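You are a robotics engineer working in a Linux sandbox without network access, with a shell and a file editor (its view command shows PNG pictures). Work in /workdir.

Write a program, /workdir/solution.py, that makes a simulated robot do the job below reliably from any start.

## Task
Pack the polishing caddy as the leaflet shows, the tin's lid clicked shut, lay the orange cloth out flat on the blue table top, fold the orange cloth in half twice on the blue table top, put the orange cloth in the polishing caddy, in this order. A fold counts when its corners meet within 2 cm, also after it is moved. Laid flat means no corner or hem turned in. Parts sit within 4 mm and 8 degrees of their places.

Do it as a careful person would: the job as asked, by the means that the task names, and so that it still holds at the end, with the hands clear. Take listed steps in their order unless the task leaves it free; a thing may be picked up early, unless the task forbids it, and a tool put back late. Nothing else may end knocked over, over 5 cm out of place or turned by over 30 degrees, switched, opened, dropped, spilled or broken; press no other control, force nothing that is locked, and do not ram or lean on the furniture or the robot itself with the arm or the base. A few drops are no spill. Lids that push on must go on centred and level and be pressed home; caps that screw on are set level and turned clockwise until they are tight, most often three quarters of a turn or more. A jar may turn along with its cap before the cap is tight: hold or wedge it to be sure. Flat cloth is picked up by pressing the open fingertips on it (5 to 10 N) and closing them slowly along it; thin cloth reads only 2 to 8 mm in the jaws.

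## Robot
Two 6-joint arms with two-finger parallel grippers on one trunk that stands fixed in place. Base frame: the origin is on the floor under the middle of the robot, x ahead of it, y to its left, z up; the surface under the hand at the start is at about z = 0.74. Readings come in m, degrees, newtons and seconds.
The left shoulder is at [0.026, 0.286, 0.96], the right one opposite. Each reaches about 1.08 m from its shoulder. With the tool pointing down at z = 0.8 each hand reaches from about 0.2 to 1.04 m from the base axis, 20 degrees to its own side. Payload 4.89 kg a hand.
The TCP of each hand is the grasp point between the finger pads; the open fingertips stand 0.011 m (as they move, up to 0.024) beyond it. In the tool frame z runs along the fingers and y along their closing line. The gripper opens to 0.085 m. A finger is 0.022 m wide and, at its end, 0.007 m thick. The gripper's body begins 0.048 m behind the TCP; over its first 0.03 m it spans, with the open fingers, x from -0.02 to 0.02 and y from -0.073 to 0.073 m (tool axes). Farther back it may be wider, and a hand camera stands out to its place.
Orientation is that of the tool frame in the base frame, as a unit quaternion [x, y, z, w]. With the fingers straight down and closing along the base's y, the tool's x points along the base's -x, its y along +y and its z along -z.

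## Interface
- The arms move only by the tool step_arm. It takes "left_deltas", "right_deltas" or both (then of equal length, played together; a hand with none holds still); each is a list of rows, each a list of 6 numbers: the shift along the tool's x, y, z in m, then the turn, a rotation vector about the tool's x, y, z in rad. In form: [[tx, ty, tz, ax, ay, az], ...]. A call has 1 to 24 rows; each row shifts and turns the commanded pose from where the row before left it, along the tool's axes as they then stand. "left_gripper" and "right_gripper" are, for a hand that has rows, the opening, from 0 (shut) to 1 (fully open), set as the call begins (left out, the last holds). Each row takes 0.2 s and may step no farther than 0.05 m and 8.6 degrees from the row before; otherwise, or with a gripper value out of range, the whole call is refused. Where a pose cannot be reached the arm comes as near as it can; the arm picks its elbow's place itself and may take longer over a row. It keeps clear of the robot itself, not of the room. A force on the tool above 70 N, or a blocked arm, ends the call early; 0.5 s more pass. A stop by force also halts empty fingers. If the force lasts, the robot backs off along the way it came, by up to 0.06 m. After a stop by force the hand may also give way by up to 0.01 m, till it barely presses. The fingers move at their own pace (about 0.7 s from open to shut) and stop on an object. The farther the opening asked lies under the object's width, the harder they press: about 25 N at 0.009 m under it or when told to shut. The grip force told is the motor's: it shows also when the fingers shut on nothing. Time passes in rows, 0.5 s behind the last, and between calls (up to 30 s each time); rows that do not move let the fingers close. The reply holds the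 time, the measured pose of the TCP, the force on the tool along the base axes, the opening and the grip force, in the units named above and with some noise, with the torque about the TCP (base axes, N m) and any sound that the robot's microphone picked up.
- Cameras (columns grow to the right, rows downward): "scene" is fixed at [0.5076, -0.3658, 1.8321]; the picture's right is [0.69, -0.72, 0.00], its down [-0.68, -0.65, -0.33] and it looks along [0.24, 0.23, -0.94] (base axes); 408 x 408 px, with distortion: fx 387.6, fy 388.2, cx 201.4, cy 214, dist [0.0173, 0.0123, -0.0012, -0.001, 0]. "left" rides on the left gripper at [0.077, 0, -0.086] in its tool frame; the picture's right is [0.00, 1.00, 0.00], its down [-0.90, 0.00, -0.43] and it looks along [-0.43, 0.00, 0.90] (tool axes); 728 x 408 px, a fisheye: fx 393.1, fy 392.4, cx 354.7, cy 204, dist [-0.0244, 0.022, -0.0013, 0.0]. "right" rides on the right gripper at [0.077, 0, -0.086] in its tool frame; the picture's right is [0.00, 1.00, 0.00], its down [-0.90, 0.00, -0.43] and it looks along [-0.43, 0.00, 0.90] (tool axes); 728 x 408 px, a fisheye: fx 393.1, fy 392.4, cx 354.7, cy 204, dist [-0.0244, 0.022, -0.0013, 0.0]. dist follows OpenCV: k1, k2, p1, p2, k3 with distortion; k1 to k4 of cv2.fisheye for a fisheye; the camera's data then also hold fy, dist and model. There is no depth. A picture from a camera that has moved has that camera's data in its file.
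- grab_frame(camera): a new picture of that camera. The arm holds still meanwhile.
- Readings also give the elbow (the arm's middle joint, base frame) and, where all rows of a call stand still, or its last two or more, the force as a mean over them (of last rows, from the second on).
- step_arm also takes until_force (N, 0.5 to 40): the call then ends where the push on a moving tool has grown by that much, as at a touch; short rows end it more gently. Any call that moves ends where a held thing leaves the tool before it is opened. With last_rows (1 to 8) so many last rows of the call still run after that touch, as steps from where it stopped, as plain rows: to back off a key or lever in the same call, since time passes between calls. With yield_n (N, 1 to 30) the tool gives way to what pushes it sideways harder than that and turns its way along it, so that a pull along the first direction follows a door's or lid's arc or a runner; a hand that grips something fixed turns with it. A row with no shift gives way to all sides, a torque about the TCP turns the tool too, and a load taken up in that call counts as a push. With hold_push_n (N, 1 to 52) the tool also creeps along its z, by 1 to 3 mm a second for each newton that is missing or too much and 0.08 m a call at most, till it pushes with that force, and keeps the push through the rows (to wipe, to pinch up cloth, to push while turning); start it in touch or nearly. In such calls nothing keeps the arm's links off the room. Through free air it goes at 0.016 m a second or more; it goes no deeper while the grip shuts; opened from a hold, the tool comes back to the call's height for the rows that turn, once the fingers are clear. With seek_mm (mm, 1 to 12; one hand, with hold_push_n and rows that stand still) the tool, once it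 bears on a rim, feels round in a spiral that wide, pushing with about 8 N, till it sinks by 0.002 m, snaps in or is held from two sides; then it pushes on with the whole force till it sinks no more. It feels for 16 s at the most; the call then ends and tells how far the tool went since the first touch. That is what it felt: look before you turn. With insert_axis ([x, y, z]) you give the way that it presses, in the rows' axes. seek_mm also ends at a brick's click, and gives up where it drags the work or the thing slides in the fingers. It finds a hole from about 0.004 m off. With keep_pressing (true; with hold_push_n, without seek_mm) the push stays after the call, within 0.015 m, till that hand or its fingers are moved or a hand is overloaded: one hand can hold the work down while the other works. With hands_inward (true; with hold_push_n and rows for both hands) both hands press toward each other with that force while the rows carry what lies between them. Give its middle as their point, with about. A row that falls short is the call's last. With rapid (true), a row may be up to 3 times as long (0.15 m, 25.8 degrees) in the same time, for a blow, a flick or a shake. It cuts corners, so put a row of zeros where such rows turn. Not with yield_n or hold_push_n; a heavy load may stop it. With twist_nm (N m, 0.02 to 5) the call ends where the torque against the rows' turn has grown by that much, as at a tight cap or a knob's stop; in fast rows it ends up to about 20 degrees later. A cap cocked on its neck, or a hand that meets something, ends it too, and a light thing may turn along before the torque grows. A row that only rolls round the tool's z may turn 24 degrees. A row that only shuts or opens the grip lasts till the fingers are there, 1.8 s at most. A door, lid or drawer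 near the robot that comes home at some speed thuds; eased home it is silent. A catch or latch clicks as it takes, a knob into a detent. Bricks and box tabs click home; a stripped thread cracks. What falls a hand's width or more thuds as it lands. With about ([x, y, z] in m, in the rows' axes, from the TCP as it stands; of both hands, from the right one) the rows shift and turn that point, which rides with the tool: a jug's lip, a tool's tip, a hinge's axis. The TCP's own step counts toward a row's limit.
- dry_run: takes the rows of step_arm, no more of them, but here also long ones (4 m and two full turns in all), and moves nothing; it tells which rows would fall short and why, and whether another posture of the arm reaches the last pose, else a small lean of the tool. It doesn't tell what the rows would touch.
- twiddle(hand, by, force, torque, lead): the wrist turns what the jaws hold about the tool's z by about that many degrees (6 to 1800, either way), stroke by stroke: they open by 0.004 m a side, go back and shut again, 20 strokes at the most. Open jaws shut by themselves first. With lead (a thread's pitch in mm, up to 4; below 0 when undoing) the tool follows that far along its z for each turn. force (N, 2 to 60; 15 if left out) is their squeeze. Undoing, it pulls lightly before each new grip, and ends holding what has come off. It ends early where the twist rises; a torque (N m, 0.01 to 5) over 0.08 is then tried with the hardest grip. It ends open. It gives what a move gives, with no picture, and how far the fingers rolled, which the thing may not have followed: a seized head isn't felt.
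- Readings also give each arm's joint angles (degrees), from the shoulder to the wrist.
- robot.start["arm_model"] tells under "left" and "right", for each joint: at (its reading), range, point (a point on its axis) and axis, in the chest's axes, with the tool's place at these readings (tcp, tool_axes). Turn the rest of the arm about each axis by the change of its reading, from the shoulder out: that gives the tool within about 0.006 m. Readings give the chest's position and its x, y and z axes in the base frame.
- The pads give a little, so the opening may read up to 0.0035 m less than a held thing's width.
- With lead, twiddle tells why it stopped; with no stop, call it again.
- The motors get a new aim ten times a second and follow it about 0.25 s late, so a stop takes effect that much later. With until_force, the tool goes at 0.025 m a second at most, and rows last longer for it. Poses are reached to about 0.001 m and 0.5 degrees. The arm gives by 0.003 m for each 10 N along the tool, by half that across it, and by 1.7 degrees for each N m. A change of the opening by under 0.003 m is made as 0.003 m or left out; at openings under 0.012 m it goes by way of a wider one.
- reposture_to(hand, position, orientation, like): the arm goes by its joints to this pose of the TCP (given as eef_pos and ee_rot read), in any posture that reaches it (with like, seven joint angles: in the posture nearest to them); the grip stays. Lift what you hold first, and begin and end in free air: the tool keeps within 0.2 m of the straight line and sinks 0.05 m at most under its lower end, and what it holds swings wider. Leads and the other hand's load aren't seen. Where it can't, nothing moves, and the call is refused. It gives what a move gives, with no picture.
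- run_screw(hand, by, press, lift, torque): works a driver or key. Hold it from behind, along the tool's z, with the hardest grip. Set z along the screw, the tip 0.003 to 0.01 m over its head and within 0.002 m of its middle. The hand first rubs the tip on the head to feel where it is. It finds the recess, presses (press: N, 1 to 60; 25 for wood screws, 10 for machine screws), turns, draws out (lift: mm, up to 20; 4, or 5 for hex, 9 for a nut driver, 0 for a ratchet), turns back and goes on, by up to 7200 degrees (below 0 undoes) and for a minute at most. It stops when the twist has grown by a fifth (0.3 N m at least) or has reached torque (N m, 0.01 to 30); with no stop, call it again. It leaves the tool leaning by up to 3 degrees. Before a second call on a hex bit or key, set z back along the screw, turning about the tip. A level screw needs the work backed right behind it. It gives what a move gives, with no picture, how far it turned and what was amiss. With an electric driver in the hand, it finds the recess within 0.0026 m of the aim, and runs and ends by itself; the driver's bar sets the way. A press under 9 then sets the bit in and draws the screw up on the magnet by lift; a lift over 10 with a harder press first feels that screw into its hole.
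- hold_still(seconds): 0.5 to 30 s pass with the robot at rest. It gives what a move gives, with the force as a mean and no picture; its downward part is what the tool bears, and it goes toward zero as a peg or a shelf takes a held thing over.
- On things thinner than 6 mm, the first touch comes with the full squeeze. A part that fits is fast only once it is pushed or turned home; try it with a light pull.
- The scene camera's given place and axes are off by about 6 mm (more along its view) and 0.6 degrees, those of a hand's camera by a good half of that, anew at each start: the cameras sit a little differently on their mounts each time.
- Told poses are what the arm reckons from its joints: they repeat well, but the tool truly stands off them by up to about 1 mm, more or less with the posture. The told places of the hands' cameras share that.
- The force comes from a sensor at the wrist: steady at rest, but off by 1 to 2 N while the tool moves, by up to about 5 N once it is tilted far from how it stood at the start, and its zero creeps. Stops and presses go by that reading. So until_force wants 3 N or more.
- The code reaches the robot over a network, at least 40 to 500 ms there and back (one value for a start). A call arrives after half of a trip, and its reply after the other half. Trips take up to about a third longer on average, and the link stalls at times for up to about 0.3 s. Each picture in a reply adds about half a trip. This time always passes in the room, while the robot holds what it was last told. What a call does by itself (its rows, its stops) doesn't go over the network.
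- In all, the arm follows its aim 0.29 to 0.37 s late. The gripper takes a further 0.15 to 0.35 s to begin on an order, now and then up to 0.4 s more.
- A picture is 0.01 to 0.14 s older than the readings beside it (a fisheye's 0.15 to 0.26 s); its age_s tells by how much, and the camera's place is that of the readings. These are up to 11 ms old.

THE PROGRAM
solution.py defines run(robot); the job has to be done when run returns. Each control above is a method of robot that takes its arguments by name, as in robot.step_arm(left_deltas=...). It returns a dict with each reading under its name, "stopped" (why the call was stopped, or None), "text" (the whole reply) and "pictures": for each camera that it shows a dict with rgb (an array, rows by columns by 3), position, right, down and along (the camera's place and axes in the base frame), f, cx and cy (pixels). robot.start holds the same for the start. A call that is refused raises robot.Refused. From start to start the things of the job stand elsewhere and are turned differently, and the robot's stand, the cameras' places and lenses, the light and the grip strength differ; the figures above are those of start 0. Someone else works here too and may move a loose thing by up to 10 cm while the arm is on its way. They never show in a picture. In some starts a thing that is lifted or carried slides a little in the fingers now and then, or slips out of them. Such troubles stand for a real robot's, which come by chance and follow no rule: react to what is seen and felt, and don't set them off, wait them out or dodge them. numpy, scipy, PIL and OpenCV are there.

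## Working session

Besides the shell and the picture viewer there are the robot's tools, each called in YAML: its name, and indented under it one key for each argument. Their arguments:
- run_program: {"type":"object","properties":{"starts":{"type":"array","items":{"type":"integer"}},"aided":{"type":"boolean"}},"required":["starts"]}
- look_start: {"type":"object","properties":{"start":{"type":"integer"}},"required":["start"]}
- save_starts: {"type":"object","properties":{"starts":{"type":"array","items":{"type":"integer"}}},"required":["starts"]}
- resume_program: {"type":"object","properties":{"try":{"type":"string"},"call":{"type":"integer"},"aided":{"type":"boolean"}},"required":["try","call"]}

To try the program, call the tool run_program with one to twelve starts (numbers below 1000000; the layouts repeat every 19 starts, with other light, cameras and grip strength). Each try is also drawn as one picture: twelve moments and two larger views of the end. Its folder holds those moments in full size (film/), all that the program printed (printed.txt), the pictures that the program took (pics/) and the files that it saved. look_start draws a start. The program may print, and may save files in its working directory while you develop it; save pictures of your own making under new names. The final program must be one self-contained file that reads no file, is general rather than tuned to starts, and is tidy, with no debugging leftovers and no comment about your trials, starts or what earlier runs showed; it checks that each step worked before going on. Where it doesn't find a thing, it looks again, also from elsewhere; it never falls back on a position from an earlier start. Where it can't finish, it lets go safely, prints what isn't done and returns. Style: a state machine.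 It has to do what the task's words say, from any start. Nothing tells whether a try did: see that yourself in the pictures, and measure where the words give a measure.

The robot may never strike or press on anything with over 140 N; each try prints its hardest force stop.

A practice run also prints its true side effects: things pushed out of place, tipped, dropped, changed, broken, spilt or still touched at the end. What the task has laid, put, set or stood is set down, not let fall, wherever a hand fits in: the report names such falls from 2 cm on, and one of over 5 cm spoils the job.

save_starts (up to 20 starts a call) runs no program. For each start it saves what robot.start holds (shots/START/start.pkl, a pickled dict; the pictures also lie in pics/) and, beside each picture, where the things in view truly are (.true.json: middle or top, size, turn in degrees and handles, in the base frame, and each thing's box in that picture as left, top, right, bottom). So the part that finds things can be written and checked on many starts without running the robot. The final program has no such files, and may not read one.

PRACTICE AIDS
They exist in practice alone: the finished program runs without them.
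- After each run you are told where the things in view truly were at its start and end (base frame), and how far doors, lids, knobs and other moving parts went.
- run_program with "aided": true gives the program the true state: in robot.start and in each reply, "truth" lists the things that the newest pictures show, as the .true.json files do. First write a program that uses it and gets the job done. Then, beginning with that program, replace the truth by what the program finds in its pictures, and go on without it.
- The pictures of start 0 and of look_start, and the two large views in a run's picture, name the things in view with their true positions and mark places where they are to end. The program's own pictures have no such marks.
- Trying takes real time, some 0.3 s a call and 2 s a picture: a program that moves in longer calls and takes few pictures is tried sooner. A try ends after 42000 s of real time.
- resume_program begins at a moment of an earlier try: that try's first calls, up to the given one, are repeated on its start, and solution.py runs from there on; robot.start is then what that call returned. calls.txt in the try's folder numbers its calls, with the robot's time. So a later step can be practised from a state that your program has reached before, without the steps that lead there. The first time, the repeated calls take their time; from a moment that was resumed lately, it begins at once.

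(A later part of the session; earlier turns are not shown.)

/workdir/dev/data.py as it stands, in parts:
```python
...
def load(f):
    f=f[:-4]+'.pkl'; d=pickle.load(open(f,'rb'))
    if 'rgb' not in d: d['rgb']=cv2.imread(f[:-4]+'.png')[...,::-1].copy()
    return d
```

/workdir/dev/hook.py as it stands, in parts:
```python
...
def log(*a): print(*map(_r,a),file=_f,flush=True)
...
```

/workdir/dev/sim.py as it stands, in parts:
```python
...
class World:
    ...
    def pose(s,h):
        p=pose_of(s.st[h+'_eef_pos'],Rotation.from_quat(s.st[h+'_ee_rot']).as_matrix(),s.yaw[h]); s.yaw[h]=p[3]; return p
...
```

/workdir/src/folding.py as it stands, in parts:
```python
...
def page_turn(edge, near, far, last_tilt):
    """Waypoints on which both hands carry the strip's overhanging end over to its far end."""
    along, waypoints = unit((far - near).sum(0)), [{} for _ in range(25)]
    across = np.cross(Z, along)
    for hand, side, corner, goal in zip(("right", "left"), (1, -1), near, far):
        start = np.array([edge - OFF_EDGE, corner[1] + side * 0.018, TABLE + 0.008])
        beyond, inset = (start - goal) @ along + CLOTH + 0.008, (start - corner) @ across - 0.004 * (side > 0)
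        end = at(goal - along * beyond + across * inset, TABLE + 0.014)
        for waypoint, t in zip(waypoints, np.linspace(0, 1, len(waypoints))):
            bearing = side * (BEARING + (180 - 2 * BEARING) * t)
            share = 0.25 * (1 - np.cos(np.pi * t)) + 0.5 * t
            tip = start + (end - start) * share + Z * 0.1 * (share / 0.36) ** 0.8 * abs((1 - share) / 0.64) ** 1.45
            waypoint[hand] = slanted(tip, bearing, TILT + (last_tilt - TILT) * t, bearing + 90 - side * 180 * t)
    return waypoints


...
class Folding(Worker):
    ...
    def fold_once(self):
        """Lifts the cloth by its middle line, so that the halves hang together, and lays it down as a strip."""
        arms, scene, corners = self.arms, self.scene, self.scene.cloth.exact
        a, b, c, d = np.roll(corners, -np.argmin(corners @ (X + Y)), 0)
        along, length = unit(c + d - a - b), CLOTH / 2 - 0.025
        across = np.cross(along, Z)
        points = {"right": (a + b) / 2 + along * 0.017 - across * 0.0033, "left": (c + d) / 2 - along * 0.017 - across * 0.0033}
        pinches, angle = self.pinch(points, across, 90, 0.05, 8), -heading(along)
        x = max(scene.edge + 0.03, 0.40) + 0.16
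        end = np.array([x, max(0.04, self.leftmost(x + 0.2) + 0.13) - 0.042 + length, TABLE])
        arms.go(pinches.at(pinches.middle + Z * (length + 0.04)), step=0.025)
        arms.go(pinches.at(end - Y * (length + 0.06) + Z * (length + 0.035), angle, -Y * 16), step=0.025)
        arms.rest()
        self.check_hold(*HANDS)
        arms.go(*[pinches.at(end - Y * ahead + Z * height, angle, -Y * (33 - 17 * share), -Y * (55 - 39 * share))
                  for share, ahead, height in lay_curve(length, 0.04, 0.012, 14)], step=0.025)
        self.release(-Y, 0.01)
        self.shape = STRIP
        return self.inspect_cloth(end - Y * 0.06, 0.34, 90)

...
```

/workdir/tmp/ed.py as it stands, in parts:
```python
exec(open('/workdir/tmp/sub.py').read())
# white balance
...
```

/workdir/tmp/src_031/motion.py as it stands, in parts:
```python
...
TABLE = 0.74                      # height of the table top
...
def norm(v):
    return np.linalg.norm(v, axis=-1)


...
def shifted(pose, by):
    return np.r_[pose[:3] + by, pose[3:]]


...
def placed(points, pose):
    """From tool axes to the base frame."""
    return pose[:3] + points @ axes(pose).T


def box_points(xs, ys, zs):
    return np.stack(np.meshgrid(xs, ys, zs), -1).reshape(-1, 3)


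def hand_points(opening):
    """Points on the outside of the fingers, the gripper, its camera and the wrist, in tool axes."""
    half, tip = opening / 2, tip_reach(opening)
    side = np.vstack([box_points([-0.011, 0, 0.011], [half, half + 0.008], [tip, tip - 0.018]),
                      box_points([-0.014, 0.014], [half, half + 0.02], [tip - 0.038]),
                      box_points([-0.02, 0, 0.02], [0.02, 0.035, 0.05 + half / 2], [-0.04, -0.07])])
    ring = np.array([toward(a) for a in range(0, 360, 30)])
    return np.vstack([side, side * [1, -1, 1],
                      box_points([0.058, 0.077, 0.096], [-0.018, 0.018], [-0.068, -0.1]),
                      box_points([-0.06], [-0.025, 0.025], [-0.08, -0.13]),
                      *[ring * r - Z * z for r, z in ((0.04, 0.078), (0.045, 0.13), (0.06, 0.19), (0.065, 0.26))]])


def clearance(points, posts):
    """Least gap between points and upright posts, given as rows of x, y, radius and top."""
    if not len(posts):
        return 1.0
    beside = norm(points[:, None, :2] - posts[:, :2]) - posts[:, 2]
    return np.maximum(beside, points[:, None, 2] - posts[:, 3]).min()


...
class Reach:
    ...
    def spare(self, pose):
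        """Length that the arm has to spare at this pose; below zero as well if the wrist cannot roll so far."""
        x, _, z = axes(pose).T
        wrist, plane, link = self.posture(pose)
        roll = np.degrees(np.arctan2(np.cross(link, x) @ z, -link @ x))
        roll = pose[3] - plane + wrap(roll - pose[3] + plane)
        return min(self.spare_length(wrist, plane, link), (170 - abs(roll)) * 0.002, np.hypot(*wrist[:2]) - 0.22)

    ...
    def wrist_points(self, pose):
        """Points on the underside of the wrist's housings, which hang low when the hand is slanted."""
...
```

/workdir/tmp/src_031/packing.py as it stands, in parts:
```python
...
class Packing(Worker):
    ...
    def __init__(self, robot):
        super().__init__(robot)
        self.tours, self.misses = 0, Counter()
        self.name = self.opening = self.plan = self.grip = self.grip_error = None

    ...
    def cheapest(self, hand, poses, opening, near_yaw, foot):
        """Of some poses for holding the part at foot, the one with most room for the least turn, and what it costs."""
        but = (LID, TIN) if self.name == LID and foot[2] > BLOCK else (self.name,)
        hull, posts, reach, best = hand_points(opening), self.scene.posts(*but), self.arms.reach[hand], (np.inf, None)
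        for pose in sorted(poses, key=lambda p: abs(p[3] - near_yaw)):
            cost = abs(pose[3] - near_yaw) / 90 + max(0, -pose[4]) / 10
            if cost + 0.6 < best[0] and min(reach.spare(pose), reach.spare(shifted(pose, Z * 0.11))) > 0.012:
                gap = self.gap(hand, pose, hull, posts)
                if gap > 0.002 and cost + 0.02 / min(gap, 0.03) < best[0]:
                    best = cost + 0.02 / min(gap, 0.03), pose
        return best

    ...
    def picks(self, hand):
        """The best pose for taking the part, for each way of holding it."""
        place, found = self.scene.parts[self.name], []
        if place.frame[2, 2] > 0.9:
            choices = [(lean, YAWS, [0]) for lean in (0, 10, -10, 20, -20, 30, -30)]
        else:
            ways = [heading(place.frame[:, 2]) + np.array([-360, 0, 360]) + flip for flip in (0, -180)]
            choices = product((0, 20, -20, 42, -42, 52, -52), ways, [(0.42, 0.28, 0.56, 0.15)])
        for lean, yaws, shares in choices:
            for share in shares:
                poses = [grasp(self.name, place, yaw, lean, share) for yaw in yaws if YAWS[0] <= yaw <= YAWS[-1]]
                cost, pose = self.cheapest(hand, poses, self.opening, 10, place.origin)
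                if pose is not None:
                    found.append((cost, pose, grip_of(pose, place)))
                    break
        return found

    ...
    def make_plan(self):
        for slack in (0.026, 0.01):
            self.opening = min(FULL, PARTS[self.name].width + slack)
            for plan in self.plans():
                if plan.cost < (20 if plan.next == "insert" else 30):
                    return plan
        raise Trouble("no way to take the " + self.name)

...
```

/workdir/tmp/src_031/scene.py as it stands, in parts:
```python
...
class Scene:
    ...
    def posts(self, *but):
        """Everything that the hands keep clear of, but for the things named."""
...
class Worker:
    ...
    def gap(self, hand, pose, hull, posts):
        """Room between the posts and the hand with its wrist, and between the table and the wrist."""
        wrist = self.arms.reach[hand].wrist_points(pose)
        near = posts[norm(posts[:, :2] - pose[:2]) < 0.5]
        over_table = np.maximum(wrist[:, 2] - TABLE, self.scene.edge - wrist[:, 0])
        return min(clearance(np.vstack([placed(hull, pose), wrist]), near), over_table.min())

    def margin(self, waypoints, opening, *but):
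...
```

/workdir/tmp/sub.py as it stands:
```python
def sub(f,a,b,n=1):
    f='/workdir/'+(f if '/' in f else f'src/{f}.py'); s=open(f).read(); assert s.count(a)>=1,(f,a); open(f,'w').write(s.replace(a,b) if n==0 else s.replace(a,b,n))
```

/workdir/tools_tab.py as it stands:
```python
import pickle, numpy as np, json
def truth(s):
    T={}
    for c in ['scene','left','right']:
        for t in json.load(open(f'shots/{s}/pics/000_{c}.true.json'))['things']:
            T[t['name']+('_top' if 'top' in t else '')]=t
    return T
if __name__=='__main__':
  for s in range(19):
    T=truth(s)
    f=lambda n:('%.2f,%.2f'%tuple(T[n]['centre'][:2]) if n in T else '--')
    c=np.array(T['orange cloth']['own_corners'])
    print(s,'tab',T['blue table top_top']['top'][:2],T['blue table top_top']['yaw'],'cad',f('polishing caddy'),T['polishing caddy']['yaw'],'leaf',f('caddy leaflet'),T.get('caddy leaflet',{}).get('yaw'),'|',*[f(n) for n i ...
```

View /workdir/runs/032_start83/film.png

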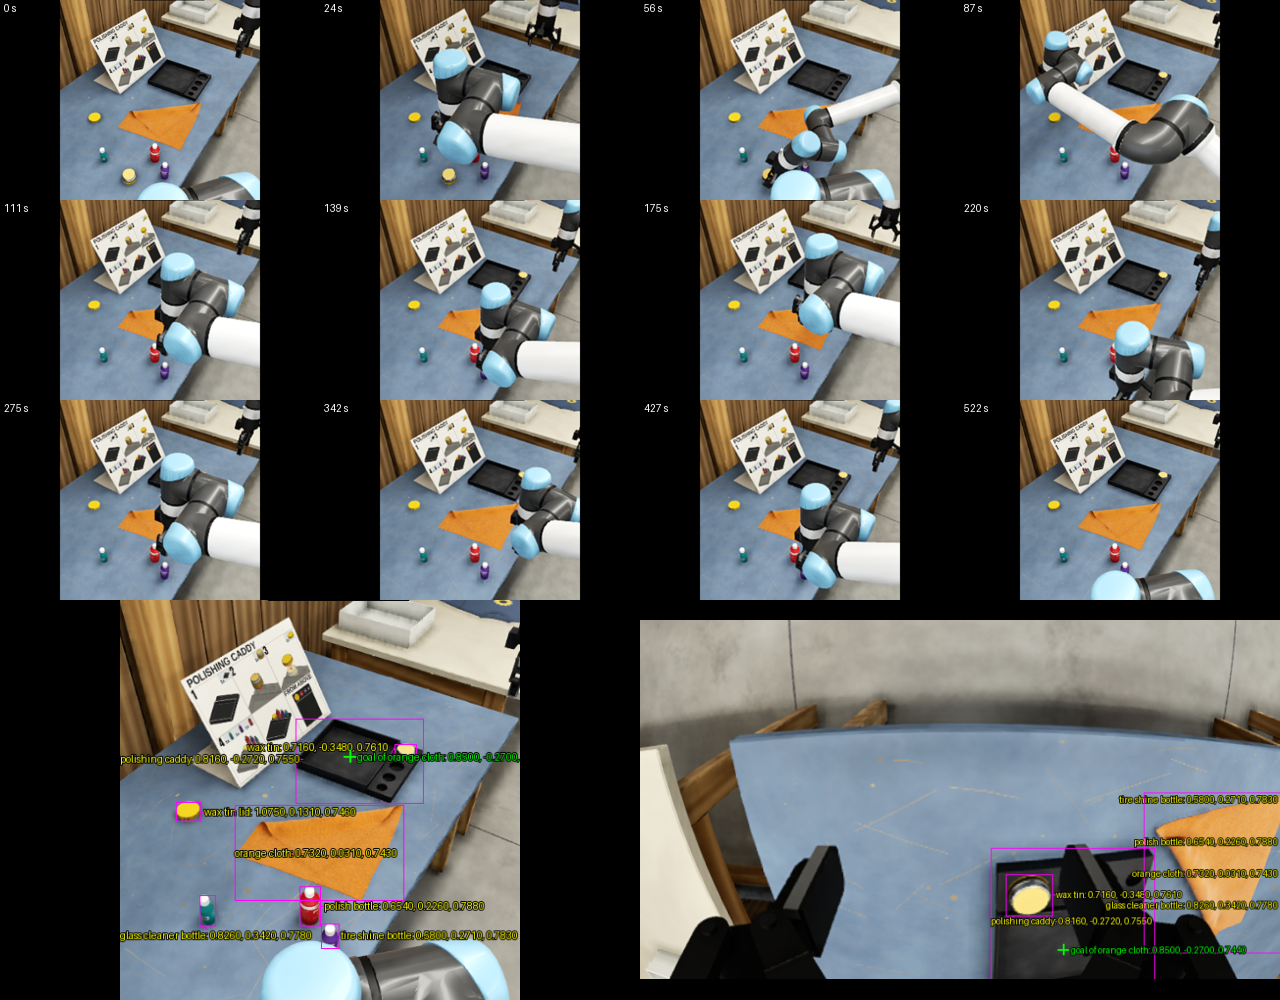

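```bash
cd /workdir; awk '/== fold_once/,/== fold_again/' runs/032_start90/log.txt | grep -E "seen|err|CLOTH|pic|==" | cut -c1-220; for s in 90 93 91 89; do echo $s; awk '/== lay_packet/,0' runs/032_start$s/log.txt | cut -c1-200 | sed -n '2,16p'; done
```

```text
== fold_once  call 190
#209 pic p39_fold_once_l
   caddy [0.6351, -0.5211, -16.7968] err [0.1, 0.9] 0.2032
   seen [[817, 154], [495, 149], [496, -10], [807, -11]] area 0.0509 edge 0.4601 shape 1
   err [[2.1, 6.5], [-2.4, 5.0], [6.1, -1.0], [-2.4, 0.5]]
   CLOTH own [[490, -9, 741], [490, -9, 743], [809, -12, 745], [808, -3, 743]] open 0.52 top 0.757 gap 319
== pull_strip  call 209
#221 pic p40_pull_strip_l
   caddy [0.6351, -0.5211, -16.7968] err [0.1, 0.9] 0.2032
   seen [[753, 125], [762, 287], [436, 281], [442, 123]] area 0.0505 edge 0.4601 shape 1
   err [[1.6, 3.5], [1.6, 5.5], [-3.9, 3.5], [4.1, -1.0]]
   CLOTH own [[440, 125, 729], [438, 124, 733], [751, 121, 746], [750, 130, 744]] open 0.51 top 0.756 gap 313
== fold_again  call 221
90
   . margin 0.0104
   . plan_lay -90 -91.1472 55 40
#269 t496.6 lay_packet 2 {} r [0.6888, -0.686, 0.9911] F[0.3, -0.5, -0.7] w0.0048
  c own [[686, -679, 998], [687, -673, 998], [695, -669, 990], [696, -673, 986]] open 0.13 top 0.998 gap 16
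#271 t502.9 lay_packet 21 {} r [0.5799, -0.4787, 0.78] F[0.2, -0.8, 0.4] w0.0048
  c own [[578, -471, 786], [579, -465, 784], [586, -462, 775], [586, -467, 772]] open 0.24 top 0.787 gap 16
#272 t504.2 unclamp 2 {'right_gripper': 0.26} r [0.588, -0.48, 0.7871] F[-0.7, -0.5, -0.3] w0.0221
  c own [[583, -470, 796], [586, -467, 795], [595, -464, 784], [594, -470, 778]] open 0.25 top 0.796 gap 21
#273 t506.1 lay_packet 5 {} r [0.5718, -0.4481, 0.7994] F[0.3, -0.7, -0.5] w0.0221
  c own [[565, -461, 748], [565, -458, 745], [579, -457, 745], [585, -461, 745]] open 0.26 top 0.765 gap 20
#274 t507.8 lay_packet 4 {} r [0.5722, -0.4483, 0.8789] F[0.3, 0.1, -0.1] w0.0221
  c own [[565, -461, 748], [565, -458, 745], [579, -456, 745], [585, -461, 745]] open 0.26 top 0.765 gap 20
   caddy [0.6346, -0.5211, -16.4761] err [-0.4, 0.9] 0.5239
   seen [[578, 127], [621, 274], [456, 316], [426, 167]] area 0.0263 edge 0.4601 shape 2
   err [[12.9, 584.9], [56.4, 731.9], [-108.6, 773.9], [-138.6, 625.4]]
93
   . margin 0.0657
   . plan_lay -90 -87.1539 55 40
#251 t449.8 lay_packet 3 {} r [0.7806, -0.5867, 0.994] F[-0.1, -2.1, -2.0] w0.0041
  c own [[780, -584, 998], [775, -585, 1000], [779, -579, 997], [780, -584, 993]] open 0.13 top 1.0 gap 8
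#253 t456.0 lay_packet 21 {} r [0.6628, -0.3851, 0.7809] F[-0.2, -1.9, -0.9] w0.0041
  c own [[662, -382, 784], [658, -383, 787], [661, -377, 782], [662, -382, 780]] open 0.24 top 0.789 gap 8
#254 t457.8 unclamp 2 {'right_gripper': 0.26} r [0.6706, -0.3853, 0.7877] F[-0.5, -2.1, -1.7] w0.0219
  c own [[674, -374, 787], [666, -377, 790], [669, -373, 785], [666, -381, 783]] open 0.24 top 0.79 gap 11
#255 t459.6 lay_packet 5 {} r [0.6515, -0.3558, 0.8001] F[0.0, -2.4, -1.9] w0.0219
  c own [[655, -375, 749], [645, -378, 748], [644, -373, 745], [642, -382, 745]] open 0.25 top 0.777 gap 15
#256 t461.3 lay_packet 4 {} r [0.6513, -0.3559, 0.8806] F[-0.1, -0.8, -1.2] w0.0219
  c own [[655, -375, 749], [645, -378, 748], [644, -373, 745], [642, -382, 745]] open 0.25 top 0.777 gap 15
   caddy [0.7, -0.4955, 166.3174] err [-0.0, -1.5] 0.3174
   seen [[534, 138], [575, 294], [411, 337], [377, 186]] area 0.0269 edge 0.4103 shape 2
   err [[-109.9, 510.9], [-69.4, 666.9], [-232.9, 710.4], [-267.4, 558.9]]
91
   . margin 0.0111
   . plan_lay -90 -107.0364 55 40
#270 t510.8 lay_packet 2 {} r [0.7167, -0.4699, 0.9893] F[1.9, 0.6, 3.4] w0.0044
  c own [[713, -474, 991], [708, -475, 994], [715, -467, 991], [716, -470, 987]] open 0.13 top 0.994 gap 11
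#272 t517.2 lay_packet 21 {} r [0.6725, -0.2407, 0.7802] F[2.4, 0.0, 2.7] w0.0044
  c own [[669, -245, 783], [665, -245, 787], [671, -237, 782], [671, -241, 778]] open 0.26 top 0.787 gap 11
#273 t518.5 unclamp 2 {'right_gripper': 0.26} r [0.6803, -0.2448, 0.7867] F[2.1, 0.9, 1.6] w0.0224
  c own [[672, -250, 792], [667, -251, 794], [675, -243, 791], [676, -245, 783]] open 0.26 top 0.794 gap 15
#274 t520.4 lay_packet 5 {} r [0.6732, -0.2095, 0.7991] F[1.9, 0.6, 1.5] w0.0224
  c own [[669, -233, 752], [662, -229, 748], [672, -224, 748], [668, -223, 746]] open 0.28 top 0.769 gap 11
#275 t522.1 lay_packet 4 {} r [0.6734, -0.21, 0.8792] F[1.2, 0.5, 0.4] w0.0224
  c own [[669, -233, 752], [662, -229, 748], [672, -224, 748], [668, -223, 746]] open 0.28 top 0.769 gap 11
   caddy [0.7128, -0.2981, -33.4724] err [-0.2, -0.1] -0.4724
   seen [[533, 140], [571, 299], [407, 337], [374, 188]] area 0.0269 edge 0.4097 shape 2
   err [[-134.5, 363.2], [-97.0, 522.2], [-260.5, 559.7], [-293.5, 411.2]]
89
   . margin 0.0104
   . plan_lay -90 -84.0706 55 40
#250 t418.5 lay_packet 2 {} r [0.8381, -0.487, 0.9934] F[1.2, -0.3, 1.5] w0.0048
  c own [[837, -489, 996], [836, -486, 996], [837, -479, 996], [838, -485, 992]] open 0.13 top 0.996 gap 10
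#252 t424.5 lay_packet 21 {} r [0.7049, -0.296, 0.7819] F[1.2, 0.0, 1.7] w0.0053
  c own [[705, -297, 784], [704, -295, 784], [704, -288, 782], [704, -294, 780]] open 0.26 top 0.784 gap 9
#253 t425.7 unclamp 2 {'right_gripper': 0.26} r [0.7131, -0.2957, 0.7885] F[0.7, 0.1, 1.4] w0.0221
  c own [[710, -300, 794], [710, -298, 794], [712, -291, 793], [711, -295, 786]] open 0.26 top 0.794 gap 9
#254 t427.4 lay_packet 5 {} r [0.6916, -0.267, 0.8002] F[1.3, -0.4, 0.8] w0.0221
  c own [[699, -287, 750], [698, -284, 748], [703, -276, 746], [703, -279, 745]] open 0.27 top 0.767 gap 12
#255 t429.0 lay_packet 4 {} r [0.6911, -0.2671, 0.88] F[0.7, -0.2, 0.4] w0.0221
  c own [[699, -287, 750], [698, -284, 748], [703, -276, 746], [703, -279, 745]] open 0.27 top 0.767 gap 12
   caddy [0.7627, -0.3342, -9.374] err [-0.3, -0.2] -0.374
   seen [[584, 118], [621, 278], [458, 316], [426, 164]] area 0.0269 edge 0.46 shape 2
   err [[-119.3, 393.5], [-81.8, 554.0], [-245.3, 591.5], [-276.8, 440.0]]
```

```bash
cd /workdir; cat src/finders.py | sed -n '95,180p'; ls runs/032_start90 | grep -E "p(38|39|4)"
```

```text
            area = blob.sum() * (norm(middle - view.origin) / view.focal[0]) ** 2
            if 0.3 < area / part.width ** 2 < 4 and edge < middle[0] < edge + 0.78 and abs(middle[1]) < 0.8:
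                found.append((view, points))
    return sorted(found, key=lambda seen: norm(seen[1].mean(0) - seen[0].origin))


def refit(views, name, place, spans=(10, 5, 3, 2)):
    """Fits a part that should still be about where it was."""
    loose = [0.006, 0.006, 0, 0, 0, 0] if place.frame[2, 2] > 0.999 else [0.004, 0.004, 0.006, 8, 5, 0]
    return fit(views, SHAPES[name], place.origin, place.frame, loose, spans)


def fit_seat(views, caddy, name):
    """Fits what shows of a part in its well, or the lid on the tin, where it may sit askew."""
    goal, loose = seat(caddy, name), [0.003, 0.003, 0, 0, 0, 0]
    shape = [piece._replace(points=np.maximum(piece.points, [-1, -1, BLOCK - goal[2]])) for piece in SHAPES[name]]
    if name == LID:
        loose[2:5] = 0.002, 3, 3
    found = fit(views, [WAX] if name == TIN else shape, goal, np.eye(3), loose, (8, 4, 3, 2))
    open_tin = name == LID and found.count < max(45, fit_seat(views, caddy, TIN).count)
    return NOTHING if open_tin or found.origin[2] < goal[2] - 0.004 else found


def guesses(view, points, name, floor, standing):
    """How a part may stand, or else lean or lie, given a patch of its colour."""
    part, pixels = PARTS[name], view.pixels(points)
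    foot = at(view.on_plane(pixels, points[0, 2] + floor - TABLE).mean(0), floor)
    if standing:
        return [Fit(foot, np.eye(3), 0, 0)]
    points = view.on_plane(pixels, floor + part.width / 2)
    long = np.linalg.svd(points - points.mean(0), full_matrices=False)[2][0]
    frames = [spin(np.cross(way, Z) * rise) @ np.column_stack([Z, np.cross(way, Z), way])
              for rise, way in product((0, 35), (long, -long)) if name not in TWIN]
    leaning_over = [Fit(points.mean(0) - flat(frame[:, 2]) * part.height * 0.42, frame, 0, 0) for frame in frames]
    return leaning_over + [Fit(foot + Z * 0.004, spin([3, 3, 0]), 0, 0)]


def find_part(views, name, scene):
    """Looks for a part by its colour and shape."""
    seen, best, twin = sightings(views, name, scene.edge), NOTHING, TWIN.get(name)
    for standing, (view, points) in product((True, False), seen[:10]):
        if twin in scene.parts and norm(flat(points.mean(0) - scene.parts[twin].origin)) < 0.03:
            continue
        witnesses = [other for other, patch in seen if norm(patch.mean(0) - points.mean(0)) < 0.05][:3]
        attempt = lambda shape, guess: refit(witnesses, shape, refit([view], shape, guess, (16, 8, 4)), (5, 3, 2))
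        for guess in guesses(view, points, name, scene.support(points.mean(0)), standing):
            found = attempt(name, guess)
            rests = TABLE - 0.008 < body(name, found)[:, 2].min() < RIM + 0.015
            if rests and not (standing and twin and attempt(twin, guess).count > found.count):
                best = max(best, found, key=lambda f: f.share * min(f.count, 40))
        if sure(best, 0.72):
            break
    return best


def hem_crossing(rim, corner, *neighbours):
    """Where the lines through the outline on either side of a corner cross."""
    normals, offsets = [], []
    for way in (unit(other - corner) for other in neighbours):
        along, aside = (rim - corner) @ way, (rim - corner) @ np.cross(Z, way)
        near = (along > 0.01) & (along < 0.07) & (abs(aside) < np.minimum(0.8 * along, 0.012))
        slope, offset = np.polyfit(along[near], aside[near], 1) if near.sum() > 15 else (0.0, 0.0)
        normals.append(np.cross(Z, way) - slope * way)
        offsets.append(offset)
    return corner + np.linalg.lstsq(normals, offsets, rcond=0.2)[0]


def find_cloth(views, middle, aside=0.34):
    """The largest four-sided figure inside the outline of the cloth that lies around middle."""
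    size = 0.0015
    grid = ground(middle[0] - 0.34, middle[0] + 0.34, middle[1] - aside, middle[1] + aside, size, TABLE + 0.003)
    share = survey_map(views, "cloth", grid)
    found = blobs(grow(grow(share > 0.5, -1), 1), 3000)
    if not found:
        return None
    rim = max(cv2.findContours(found[0].astype(np.uint8), cv2.RETR_EXTERNAL, cv2.CHAIN_APPROX_NONE)[0], key=len)
    hull = cv2.approxPolyDP(cv2.convexHull(rim), 0.7, True)[:, 0].astype(np.float32)
    best = max(combinations(hull, 4), key=lambda four: cv2.contourArea(np.array(four)), default=None)
    if best is None:
        return None
    corners = spots(grid, best)
    exact = np.array([hem_crossing(spots(grid, rim[:, 0]), corners[k], corners[k - 1], corners[k - 3]) for k in range(4)])
    whole = not (grow(found[0], 3) & np.pad(np.isnan(share[1:-1, 1:-1]), 1, constant_values=True)).any()
    return Cloth(corners, exact, cv2.contourArea(rim) * size ** 2, whole)
p38_spread_l.pkl
p38_spread_l.png
p39_fold_once_l.pkl
p39_fold_once_l.png
p40_pull_strip_l.pkl
p40_pull_strip_l.png
p41_fold_again_l.pkl
p41_fold_again_l.png
p42_swing_packet_l.pkl
p42_swing_packet_l.png
p43_carry_packet_l.pkl
p43_carry_packet_l.png
p44_check_all_r.pkl
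p44_check_all_r.png
```

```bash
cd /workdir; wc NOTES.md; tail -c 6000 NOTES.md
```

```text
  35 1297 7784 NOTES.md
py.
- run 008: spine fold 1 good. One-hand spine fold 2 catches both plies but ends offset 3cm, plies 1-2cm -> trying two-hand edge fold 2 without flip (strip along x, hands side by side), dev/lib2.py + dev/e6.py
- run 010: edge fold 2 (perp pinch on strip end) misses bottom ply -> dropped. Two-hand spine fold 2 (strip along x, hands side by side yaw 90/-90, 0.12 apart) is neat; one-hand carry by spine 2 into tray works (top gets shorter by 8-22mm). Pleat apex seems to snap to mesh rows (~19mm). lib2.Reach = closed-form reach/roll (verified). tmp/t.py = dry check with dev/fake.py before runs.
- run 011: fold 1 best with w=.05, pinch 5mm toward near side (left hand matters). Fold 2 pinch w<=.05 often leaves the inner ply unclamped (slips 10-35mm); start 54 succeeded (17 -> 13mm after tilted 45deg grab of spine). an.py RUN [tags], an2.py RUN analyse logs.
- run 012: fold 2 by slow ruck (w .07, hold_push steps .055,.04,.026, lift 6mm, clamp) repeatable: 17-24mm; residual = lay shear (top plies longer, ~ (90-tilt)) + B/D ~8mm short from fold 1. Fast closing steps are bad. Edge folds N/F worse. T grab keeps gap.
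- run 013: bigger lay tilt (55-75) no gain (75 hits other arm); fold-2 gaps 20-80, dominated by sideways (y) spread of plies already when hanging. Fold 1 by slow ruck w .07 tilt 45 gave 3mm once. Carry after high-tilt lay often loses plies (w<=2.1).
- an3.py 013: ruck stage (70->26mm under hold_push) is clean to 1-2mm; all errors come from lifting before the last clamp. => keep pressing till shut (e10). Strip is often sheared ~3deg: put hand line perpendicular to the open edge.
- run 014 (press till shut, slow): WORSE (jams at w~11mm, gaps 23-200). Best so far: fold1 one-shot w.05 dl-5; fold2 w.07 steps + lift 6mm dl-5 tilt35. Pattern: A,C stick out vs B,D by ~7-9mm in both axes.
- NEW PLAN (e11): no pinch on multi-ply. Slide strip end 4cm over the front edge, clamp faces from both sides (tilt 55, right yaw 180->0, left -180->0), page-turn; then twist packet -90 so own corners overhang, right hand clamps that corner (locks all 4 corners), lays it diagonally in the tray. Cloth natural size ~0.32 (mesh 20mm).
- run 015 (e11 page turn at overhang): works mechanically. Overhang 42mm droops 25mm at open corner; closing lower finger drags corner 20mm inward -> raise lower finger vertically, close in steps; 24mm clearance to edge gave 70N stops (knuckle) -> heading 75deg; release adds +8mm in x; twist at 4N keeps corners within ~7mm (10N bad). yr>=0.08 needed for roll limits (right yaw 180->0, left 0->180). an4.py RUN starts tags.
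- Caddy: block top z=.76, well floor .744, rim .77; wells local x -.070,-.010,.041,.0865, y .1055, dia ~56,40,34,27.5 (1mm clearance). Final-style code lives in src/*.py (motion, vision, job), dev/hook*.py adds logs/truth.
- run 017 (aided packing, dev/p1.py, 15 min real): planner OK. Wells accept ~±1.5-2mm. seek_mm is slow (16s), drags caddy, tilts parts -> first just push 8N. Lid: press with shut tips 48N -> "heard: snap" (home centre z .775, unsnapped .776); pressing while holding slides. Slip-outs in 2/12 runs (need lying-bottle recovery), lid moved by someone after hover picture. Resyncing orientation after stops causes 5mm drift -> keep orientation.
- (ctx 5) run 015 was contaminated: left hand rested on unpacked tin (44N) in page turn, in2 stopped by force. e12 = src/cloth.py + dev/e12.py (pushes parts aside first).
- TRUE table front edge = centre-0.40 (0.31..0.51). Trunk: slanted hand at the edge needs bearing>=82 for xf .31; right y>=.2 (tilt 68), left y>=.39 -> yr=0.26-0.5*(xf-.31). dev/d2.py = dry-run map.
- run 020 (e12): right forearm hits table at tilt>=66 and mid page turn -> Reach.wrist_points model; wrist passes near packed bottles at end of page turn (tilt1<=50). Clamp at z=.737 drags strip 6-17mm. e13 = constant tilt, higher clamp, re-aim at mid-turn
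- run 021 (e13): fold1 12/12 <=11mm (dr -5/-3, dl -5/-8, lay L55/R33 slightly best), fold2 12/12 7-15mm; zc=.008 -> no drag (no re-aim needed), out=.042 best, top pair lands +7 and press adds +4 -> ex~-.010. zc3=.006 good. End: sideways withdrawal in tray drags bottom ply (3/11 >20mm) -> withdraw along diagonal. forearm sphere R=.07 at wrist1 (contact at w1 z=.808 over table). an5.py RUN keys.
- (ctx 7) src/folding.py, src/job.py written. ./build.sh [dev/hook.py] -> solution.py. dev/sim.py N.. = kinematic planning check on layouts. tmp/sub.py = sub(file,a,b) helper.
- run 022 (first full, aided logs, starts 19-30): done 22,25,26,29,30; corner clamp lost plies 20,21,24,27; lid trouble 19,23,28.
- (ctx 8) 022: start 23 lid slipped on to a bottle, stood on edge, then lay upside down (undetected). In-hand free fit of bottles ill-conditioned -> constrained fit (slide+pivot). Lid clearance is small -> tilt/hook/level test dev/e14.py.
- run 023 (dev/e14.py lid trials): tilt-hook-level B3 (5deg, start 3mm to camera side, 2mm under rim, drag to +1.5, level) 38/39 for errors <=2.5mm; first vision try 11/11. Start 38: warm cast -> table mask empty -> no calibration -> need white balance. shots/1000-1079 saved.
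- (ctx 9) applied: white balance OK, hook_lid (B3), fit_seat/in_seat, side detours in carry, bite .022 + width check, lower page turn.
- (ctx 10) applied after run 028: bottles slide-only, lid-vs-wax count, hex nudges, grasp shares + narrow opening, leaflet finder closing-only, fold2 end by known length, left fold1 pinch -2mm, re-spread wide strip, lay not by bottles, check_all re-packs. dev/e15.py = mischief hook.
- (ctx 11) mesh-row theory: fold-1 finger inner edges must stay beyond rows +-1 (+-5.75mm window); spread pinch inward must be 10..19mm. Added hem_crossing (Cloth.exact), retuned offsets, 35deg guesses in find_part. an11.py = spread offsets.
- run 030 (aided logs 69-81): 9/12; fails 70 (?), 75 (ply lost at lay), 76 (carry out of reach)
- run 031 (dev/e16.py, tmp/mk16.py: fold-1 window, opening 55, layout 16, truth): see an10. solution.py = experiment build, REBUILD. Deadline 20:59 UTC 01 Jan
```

```bash
cd /workdir; cat > an13.py <<'E'
import sys,re,ast,glob,numpy as np
np.set_printoptions(suppress=True,precision=0,linewidth=220)
for run in sys.argv[1:]:
  for f in sorted(glob.glob(f'runs/{run}_start*/log.txt')):
    L=open(f).read().split('\n'); st=None; rec=[]
    for i,l in enumerate(L):
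        if l.startswith('=='): st=l.split()[1]
        m=re.match(r'#\d+ t\S+ (\w+) (\d+) .* l (\[[^]]*\]) F(\[[^]]*\]) w(\S+) r (\[[^]]*\]) F(\[[^]]*\]) w(\S+)',l)
        if m and st=='fold_again' and L[i+1].startswith('  c own'):
            C=np.array(ast.literal_eval(L[i+1][8:L[i+1].index(' open')]),float)
            rec.append((m[1],int(m[2]),np.array(eval(m[3]))*1000,np.array(eval(m[6]))*1000,C,eval(m[4]),eval(m[7]),float(m[8])*1000))
    k=[i for i,r in enumerate(rec) if r[0]=='fold_again' and r[1]==24]
    if not k: continue
    k=k[0]; s,c,e,u,o=rec[0],rec[k-1],rec[k],rec[k+1],rec[k+2]
    D=e[4][3]
    print(f.split('/')[1][:3],f.split('/')[1][9:],'len',s[4][3][0]-s[4][0][0],s[4][2][0]-s[4][1][0],'clampA,B-tcp',(c[4][0]-c[3])[:2],(c[4][1]-c[3])[:2],'tcp-D',(e[3]-D)[:2],'L-R x',(c[2]-c[3])[:1],(e[2]-e[3])[:1],'A-D end',(e[4][0]-D),'uncl',(u[4][0]-D)[:2],'out',(o[4][0]-o[4][3]),(o[4][1]-o[4][3])[:2],'Dmove',(o[4][3]-s[4][3])[:2],'Fy',e[5][1],e[6][1],'w',c[7])
E
python3 an13.py 030 032
```

```text
030 69 len 310.0 315.0 clampA,B-tcp [0. 8.] [-0.  4.] tcp-D [-2. -3.] L-R x [-1.] [20.] A-D end [ 1.  5. 24.] uncl [-2.  5.] out [ 4. -1.  6.] [ 9. -5.] Dmove [ 3. -6.] Fy -6.7 8.1 w 2.0
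030 71 len 310.0 314.0 clampA,B-tcp [ 0. 11.] [2. 4.] tcp-D [-12.  -3.] L-R x [1.] [22.] A-D end [-12.   7.  24.] uncl [-9.  3.] out [-1. -2.  7.] [10. -6.] Dmove [10. -5.] Fy -2.0 5.1 w 2.5
030 72 len 309.0 313.0 clampA,B-tcp [-1.  8.] [-1.  5.] tcp-D [-6. -2.] L-R x [0.] [24.] A-D end [-2.  5. 23.] uncl [-5.  3.] out [-3. -3.  5.] [-3. -8.] Dmove [ 0. -8.] Fy -9.7 9.8 w 2.4
030 74 len 311.0 314.0 clampA,B-tcp [2. 9.] [2. 7.] tcp-D [-8. -5.] L-R x [3.] [30.] A-D end [-8.  3. 24.] uncl [2. 4.] out [4. 0. 4.] [-2. -3.] Dmove [-4. -7.] Fy -1.9 6.8 w 2.5
030 75 len 309.0 313.0 clampA,B-tcp [-0. 11.] [2. 7.] tcp-D [-4. -4.] L-R x [3.] [28.] A-D end [-1.  6. 22.] uncl [-5.  5.] out [-4. -1.  5.] [-5. -6.] Dmove [-4. -7.] Fy -1.2 2.9 w 2.3
030 76 len 309.0 313.0 clampA,B-tcp [-5. 11.] [-2.  4.] tcp-D [ 0. -5.] L-R x [-2.] [19.] A-D end [ 7.  5. 23.] uncl [12.  8.] out [13.  3.  4.] [12. -2.] Dmove [ 0. -3.] Fy -9.8 10.7 w 2.4
030 77 len 311.0 316.0 clampA,B-tcp [-0. 11.] [-0.  7.] tcp-D [-5. -2.] L-R x [0.] [21.] A-D end [-2.  8. 21.] uncl [-5.  7.] out [-3.  2.  5.] [-2. -3.] Dmove [ 0. -7.] Fy -6.6 2.8 w 2.4
030 78 len 311.0 314.0 clampA,B-tcp [5. 6.] [6. 4.] tcp-D [-18.  -7.] L-R x [0.] [25.] A-D end [-22.  -1.  25.] uncl [-11.   2.] out [-6.  0.  5.] [ 2. -1.] Dmove [13. -4.] Fy -7.5 4.6 w 2.5
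030 79 len 309.0 314.0 clampA,B-tcp [-1. 11.] [-2.  8.] tcp-D [-8. -7.] L-R x [-1.] [24.] A-D end [-5.  4. 22.] uncl [-8.  2.] out [-4. -3. 11.] [-6. -6.] Dmove [ 1. -7.] Fy -7.5 5.6 w 2.0
030 80 len 309.0 313.0 clampA,B-tcp [-2.  5.] [-3.  2.] tcp-D [-1. -3.] L-R x [-3.] [20.] A-D end [ 3.  3. 28.] uncl [-2.  2.] out [ 3. -7.  5.] [  3. -11.] Dmove [ 0. -6.] Fy -11.4 10.4 w 2.3
030 81 len 311.0 312.0 clampA,B-tcp [ 1. 10.] [1. 5.] tcp-D [-6. -4.] L-R x [1.] [26.] A-D end [-3.  5. 21.] uncl [-6.  2.] out [-5. -2.  5.] [-3. -7.] Dmove [ 0. -8.] Fy -6.4 6.6 w 2.3
032 82 len 310.0 313.0 clampA,B-tcp [-2.  6.] [-4.  4.] tcp-D [-6. -2.] L-R x [-3.] [20.] A-D end [-1.  4. 26.] uncl [-4.  2.] out [ 0. -5.  5.] [ 1. -9.] Dmove [ 2. -7.] Fy -9.1 14.8 w 2.5
032 84 len 311.0 314.0 clampA,B-tcp [1. 5.] [-1.  4.] tcp-D [-4. -7.] L-R x [-2.] [22.] A-D end [-3. -1. 26.] uncl [-7. -2.] out [-3. -8.  4.] [ -2. -11.] Dmove [ 0. -5.] Fy -6.9 7.2 w 2.4
032 85 len 311.0 315.0 clampA,B-tcp [-2. 11.] [-2.  6.] tcp-D [-5. -6.] L-R x [-2.] [25.] A-D end [ 0.  6. 22.] uncl [-6.  3.] out [-1. -3.  5.] [-1. -8.] Dmove [ 2. -6.] Fy -1.8 5.5 w 2.4
032 86 len 309.0 311.0 clampA,B-tcp [-1.  5.] [-3.  4.] tcp-D [-4. -3.] L-R x [-1.] [21.] A-D end [-4.  3. 22.] uncl [-5.  2.] out [-1. -4.  5.] [-2. -7.] Dmove [ 1. -6.] Fy -9.3 11.2 w 2.4
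032 87 len 309.0 314.0 clampA,B-tcp [-2.  7.] [-1.  6.] tcp-D [-6. -4.] L-R x [1.] [24.] A-D end [ 1.  3. 23.] uncl [-3.  0.] out [ 0. -5.  4.] [-2. -7.] Dmove [ 0. -5.] Fy -8.3 8.5 w 2.0
032 88 len 307.0 311.0 clampA,B-tcp [-1. 12.] [-2.  6.] tcp-D [-9.  0.] L-R x [2.] [27.] A-D end [-5. 12. 20.] uncl [-9.  7.] out [-6. -1.  5.] [-6. -5.] Dmove [-2. -8.] Fy -9.6 5.9 w 2.4
032 89 len 312.0 314.0 clampA,B-tcp [-0. 11.] [3. 6.] tcp-D [-4. -5.] L-R x [0.] [26.] A-D end [-1.  6. 24.] uncl [0. 7.] out [1. 1. 5.] [ 1. -2.] Dmove [-2. -6.] Fy -3.9 3.2 w 2.5
032 90 len 310.0 313.0 clampA,B-tcp [-5. 14.] [-5.  7.] tcp-D [-2. -8.] L-R x [-2.] [16.] A-D end [ 5.  4. 19.] uncl [10.  4.] out [11.  1.  4.] [10. -6.] Dmove [ 2. -3.] Fy -8.6 6.0 w 2.5
032 91 len 311.0 314.0 clampA,B-tcp [3. 8.] [5. 7.] tcp-D [-16.  -6.] L-R x [2.] [30.] A-D end [-19.   1.  25.] uncl [-12.   3.] out [-6.  0. 20.] [ 2. -1.] Dmove [ 9. -5.] Fy -3.4 5.2 w 2.1
032 93 len 312.0 315.0 clampA,B-tcp [5. 8.] [7. 6.] tcp-D [-14.  -5.] L-R x [3.] [27.] A-D end [-18.   2.  25.] uncl [-8.  4.] out [-2. -3.  6.] [ 5. -3.] Dmove [11. -5.] Fy -3.8 4.4 w 2.0
032 95 len 312.0 314.0 clampA,B-tcp [-2.  7.] [-3.  5.] tcp-D [-2. -7.] L-R x [-3.] [21.] A-D end [ 3.  0. 22.] uncl [ 1. -1.] out [ 3. -6.  5.] [ 2. -8.] Dmove [ 3. -6.] Fy -8.1 8.5 w 2.4
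```

```bash
cd /workdir; cat > an14.py <<'E'
import sys,re,ast,glob,pickle,numpy as np
np.set_printoptions(suppress=True,precision=0,linewidth=220); n=np.linalg.norm
R=[]
for run in sys.argv[1:]:
  for f in sorted(glob.glob(f'runs/{run}_start*/')):
    out=[]
    for tag in('fold_again','swing_packet','check_all'):
        P=sorted(glob.glob(f+f'p*_{tag}_*.pkl'),key=lambda s:int(re.search(r'/p(\d+)_',s)[1]))
        if not P: break
        c=pickle.load(open(P[-1],'rb'))['all']['orange cloth']; C=np.array(c['own_corners'])*1000; m=np.array(c['centre'])*1000
        d=(C.mean(0)-m)[:2]; a=-np.pi/4-np.arctan2(d[1],d[0]); Q=np.array([[np.cos(a),-np.sin(a)],[np.sin(a),np.cos(a)]])
        out.append(((C[:3]-C[3])[:,:2]@Q.T).ravel()); gap=max(n(p-q) for p in C for q in C)
    else:
        print(f[5:8],f[14:-1],*out,'%.0f'%gap)
        if gap<25: R.append(out)
R=np.array(R); np.set_printoptions(precision=1); print('mean',R.mean(0)); print('std',R.std(0)); print('delta lay',(R[:,2]-R[:,1]).mean(0),(R[:,2]-R[:,1]).std(0))
E
python3 an14.py 030 032
```

```text
030 69 [ 4. -0. 10. -4.  2. -8.] [ 3. -0. 10. -2.  3. -7.] [-11.  -8.  -1.  -7.  -1.  -9.] 14
030 71 [-1. -2. 11. -5.  3. -7.] [-2. -4. 11. -4.  3. -6.] [ 2. -0. 16.  3.  3. -4.] 16
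030 72 [-2. -4. -1. -8.  2. -9.] [-3. -4. -2. -9.  2. -9.] [ -5.  -6.  -1.  -8.   1. -10.] 10
030 74 [ 4.  1. -1. -3.  0. -8.] [ 3. -0. -1. -3.  1. -8.] [ 1.  1. -2. -2. -2. -9.] 11
030 75 [-4. -2. -3. -7.  2. -8.] [-4. -3. -3. -7.  3. -8.] [ 90. -28.  93. -29. 100. -29.] 104
030 77 [-3.  1. -1. -3.  2. -8.] [-4.  0. -1. -3.  2. -8.] [-1.  8.  4.  5.  2. -2.] 11
030 78 [-6. -1.  2. -1.  1. -9.] [-6. -1.  3. -0.  2. -9.] [ 1.  3.  8.  6.  6. -5.] 11
030 79 [-3. -4. -5. -7.  2. -9.] [-5. -5. -2. -8.  1. -9.] [ -7.  -9.  -2.  -8.  -2. -11.] 12
030 80 [  4.  -6.   5. -10.   2.  -9.] [  3.  -7.   5. -10.   1.  -8.] [10.  2. 11.  1.  5. -2.] 11
030 81 [-4. -3. -1. -7.  1. -8.] [-5. -4. -1. -8.  1. -9.] [-4. -8.  3. -6.  3. -9.] 10
032 82 [ 1. -5.  3. -9.  1. -8.] [ 0. -5.  2. -8.  2. -7.] [ 9.  2. 10. -0.  6. -3.] 10
032 84 [ -2.  -8.  -0. -11.   2. -10.] [ -3. -10.  -0. -11.   1. -10.] [ 4.  4.  7.  2.  7. -0.] 8
032 85 [-1. -3.  0. -8.  2. -9.] [-1. -4.  1. -7.  2. -9.] [-1. -5.  3. -5.  3. -8.] 8
032 86 [-0. -4. -1. -7. -0. -8.] [-1. -3. -2. -6. -1. -6.] [ -9.   3.  -9.  -0. -11.  -3.] 11
032 87 [ 1. -5. -1. -7.  2. -8.] [ 1. -6. -0. -7.  3. -8.] [7. 7. 7. 6. 6. 1.] 11
032 88 [-6. -2. -5. -6.  1. -8.] [-6. -1. -5. -5.  1. -7.] [-1.  1.  2.  1.  7. -2.] 9
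032 89 [ 1.  1.  1. -2.  3. -9.] [-0.  1.  1. -2.  3. -9.] [ 1.  9.  3.  6.  1. -3.] 12
032 90 [11.  2. 10. -5.  1. -9.] [11.  2. 10. -3.  1. -7.] [18.  8. 20.  5.  7. -2.] 20
032 91 [-6. -1.  2. -1.  0. -9.] [-3. -3.  5.  0.  2. -9.] [-7.  7.  1.  8. -4. -2.] 12
032 93 [-2. -3.  5. -2.  1. -8.] [-1. -3.  6. -2.  1. -8.] [-12.  -9.  -2.  -4.  -1.  -9.] 15
032 95 [ 4. -5.  3. -8.  2. -9.] [ 2. -6.  3. -8.  2. -9.] [ 8.  4.  8.  1.  5. -2.] 10
mean [[-0.3 -2.6  1.8 -5.8  1.4 -8.4]
 [-0.8 -3.2  2.  -5.3  1.6 -8. ]
 [ 0.2  0.8  4.3  0.2  2.1 -4.6]]
std [[4.1 2.7 4.4 3.  0.8 0.7]
 [3.9 2.9 4.2 3.2 0.9 1. ]
 [7.5 5.9 6.7 4.9 4.5 3.5]]
delta lay [1.  4.  2.2 5.5 0.5 3.4] [6.2 6.  5.7 4.8 4.3 3.5]
```

```bash
cd /workdir; python3 dev/sim.py $(seq 0 18) > tmp/sim_before.txt 2>&1; python3 - <<'E'
exec(open('/workdir/tmp/sub.py').read())
sub('folding','along * 0.017 - across * 0.0033, "left"','along * 0.017 - across * 0.0038, "left"')
sub('folding','CLOTH + 0.008, (start','CLOTH + 0.0095, (start')
sub('packing','(0, 10, -10, 20, -20, 30, -30)]','(0, 10, -10, 20, -20, 30, -30, 42)]')
sub('packing','reach.spare(shifted(pose, Z * 0.11))) > 0.012:','reach.spare(shifted(pose, Z * 0.11))) > self.spare:')
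sub('packing','''        for slack in (0.026, 0.01):
''','''        """The first good plan; if there is none, with the jaws less open, and then with the arm all but stretched."""
        for slack, self.spare in ((0.026, 0.012), (0.01, 0.012), (0.026, 0.004)):
''')
sub('packing','self.name = self.opening = self.plan','self.name = self.opening = self.spare = self.plan')
sub('scene','''        """Room between the posts and the hand with its wrist, and between the table and the wrist."""
        wrist = self.arms.reach[hand].wrist_points(pose)
        near = posts[norm(posts[:, :2] - pose[:2]) < 0.5]
        over_table = np.maximum(wrist[:, 2] - TABLE, self.scene.edge - wrist[:, 0])
        return min(clearance(np.vstack([placed(hull, pose), wrist]), near), over_table.min())
''','''        """Room between the posts and the hand with its wrist, and between the table and the camera or the wrist."""
        wrist = self.arms.reach[hand].wrist_points(pose)
        near, bulk = posts[norm(posts[:, :2] - pose[:2]) < 0.5], np.vstack([placed(CAMERA, pose), wrist])
        over_table = np.maximum(bulk[:, 2] - TABLE, self.scene.edge - bulk[:, 0])
        return min(clearance(np.vstack([placed(hull, pose), wrist]), near), over_table.min())
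''')
sub('motion','''def hand_points(opening):''','''CAMERA = box_points([0.058, 0.077, 0.096], [-0.018, 0.018], [-0.068, -0.1])


def hand_points(opening):''')
sub('motion','''    return np.vstack([side, side * [1, -1, 1],
                      box_points([0.058, 0.077, 0.096], [-0.018, 0.018], [-0.068, -0.1]),
                      box_points([-0.06], [-0.025, 0.025], [-0.08, -0.13]),''','''    return np.vstack([side, side * [1, -1, 1], CAMERA, box_points([-0.06], [-0.025, 0.025], [-0.08, -0.13]),''')
E
python3 dev/sim.py $(seq 0 18) > tmp/sim_after.txt 2>&1; diff <(sed 's/([0-9.]*s)//g' tmp/sim_before.txt) <(sed 's/([0-9.]*s)//g' tmp/sim_after.txt) | cut -c1-330; grep -h "plan " runs/02[2-9]*/log.txt runs/03*/log.txt | grep -E "set_down" | python3 -c "
import sys,re,numpy as np,collections
c=collections.Counter()
for l in sys.stdin:
    p=eval(re.search(r'\[[^]]*\]',l)[0]); c[round(p[4]*np.cos(np.radians(p[3]))+p[5]*np.sin(np.radians(p[3])))]+=1
print(c)"; ls tmp/*.py | tr '\n' ' '
```

```text
14,15c14,15
< 13 edge 0.46 t 401 pics 42 (np.float64(0.013), 'fetch', 'right') [] fetchR0 fetchR20 fetchR0 fetchR10 insert fetchL0 set_do fetchR0 fetch inspec spread fold_o pull_s fold_a swing_ take_p carry_ 12 12 lay_pa[-90,-84,40]
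< 14 edge 0.46 t 426 pics 45 (np.float64(0.015), 'fetch', 'right') [] fetchL10 set_do fetchR0 fetchR0 fetchR20 fetchL0 set_do fetchR0 fetchR0 insert fetch inspec spread fold_o pull_s fold_a swing_ take_p carry_ 12 12 lay_pa[-90,-92,40]
---
> 13 edge 0.46 t 401 pics 42 (np.float64(0.013), 'fetch', 'right') [] fetchR0 fetchR20 fetchR0 insert fetchR10 insert fetchL0 set_do fetchR0 fetch inspec spread fold_o pull_s fold_a swing_ take_p carry_ 12 12 lay_pa[-90,-84,40]
> 14 edge 0.46 t 426 pics 45 (np.float64(0.015), 'fetch', 'right') [] fetchL10 set_do fetchR0 fetchR0 fetchR20 insert fetchL0 set_do fetchR0 fetchR0 insert fetch inspec spread fold_o pull_s fold_a swing_ take_p carry_ 12 12 lay_pa[-90,-92,40]
Counter({0: 101, 20: 23, -52: 12, 42: 9, -42: 9, 10: 8, 52: 5, -30: 2})
tmp/a14.py tmp/a6.py tmp/c1.py tmp/c2.py tmp/c3.py tmp/c4.py tmp/c5.py tmp/c6.py tmp/e1.py tmp/e2.py tmp/e3.py tmp/e5.py tmp/ed.py tmp/edge0.py tmp/f1.py tmp/f2.py tmp/g.py tmp/g1.py tmp/g2.py tmp/g3.py tmp/g4.py tmp/h0.py tmp/h1.py tmp/h2.py tmp/h3.py tmp/k.py tmp/k2.py tmp/k3.py tmp/l1.py tmp/l2.py tmp/l3.py tmp/l4.py tmp/lf.py tmp/mk16.py tmp/pt.py tmp/s1.py tmp/s2.py tmp/s3.py tmp/s4.py tmp/s5.py tmp/sub.py tmp/t.py tmp/t2.py tmp/t3.py tmp/t4.py tmp/t5.py tmp/t7.py tmp/t8.py tmp/v1.py tmp/v10.py tmp/v2.py tmp/v3.py tmp/v4.py tmp/v5.py tmp/v6.py tmp/v7.py tmp/v8.py tmp/v9.py 
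```

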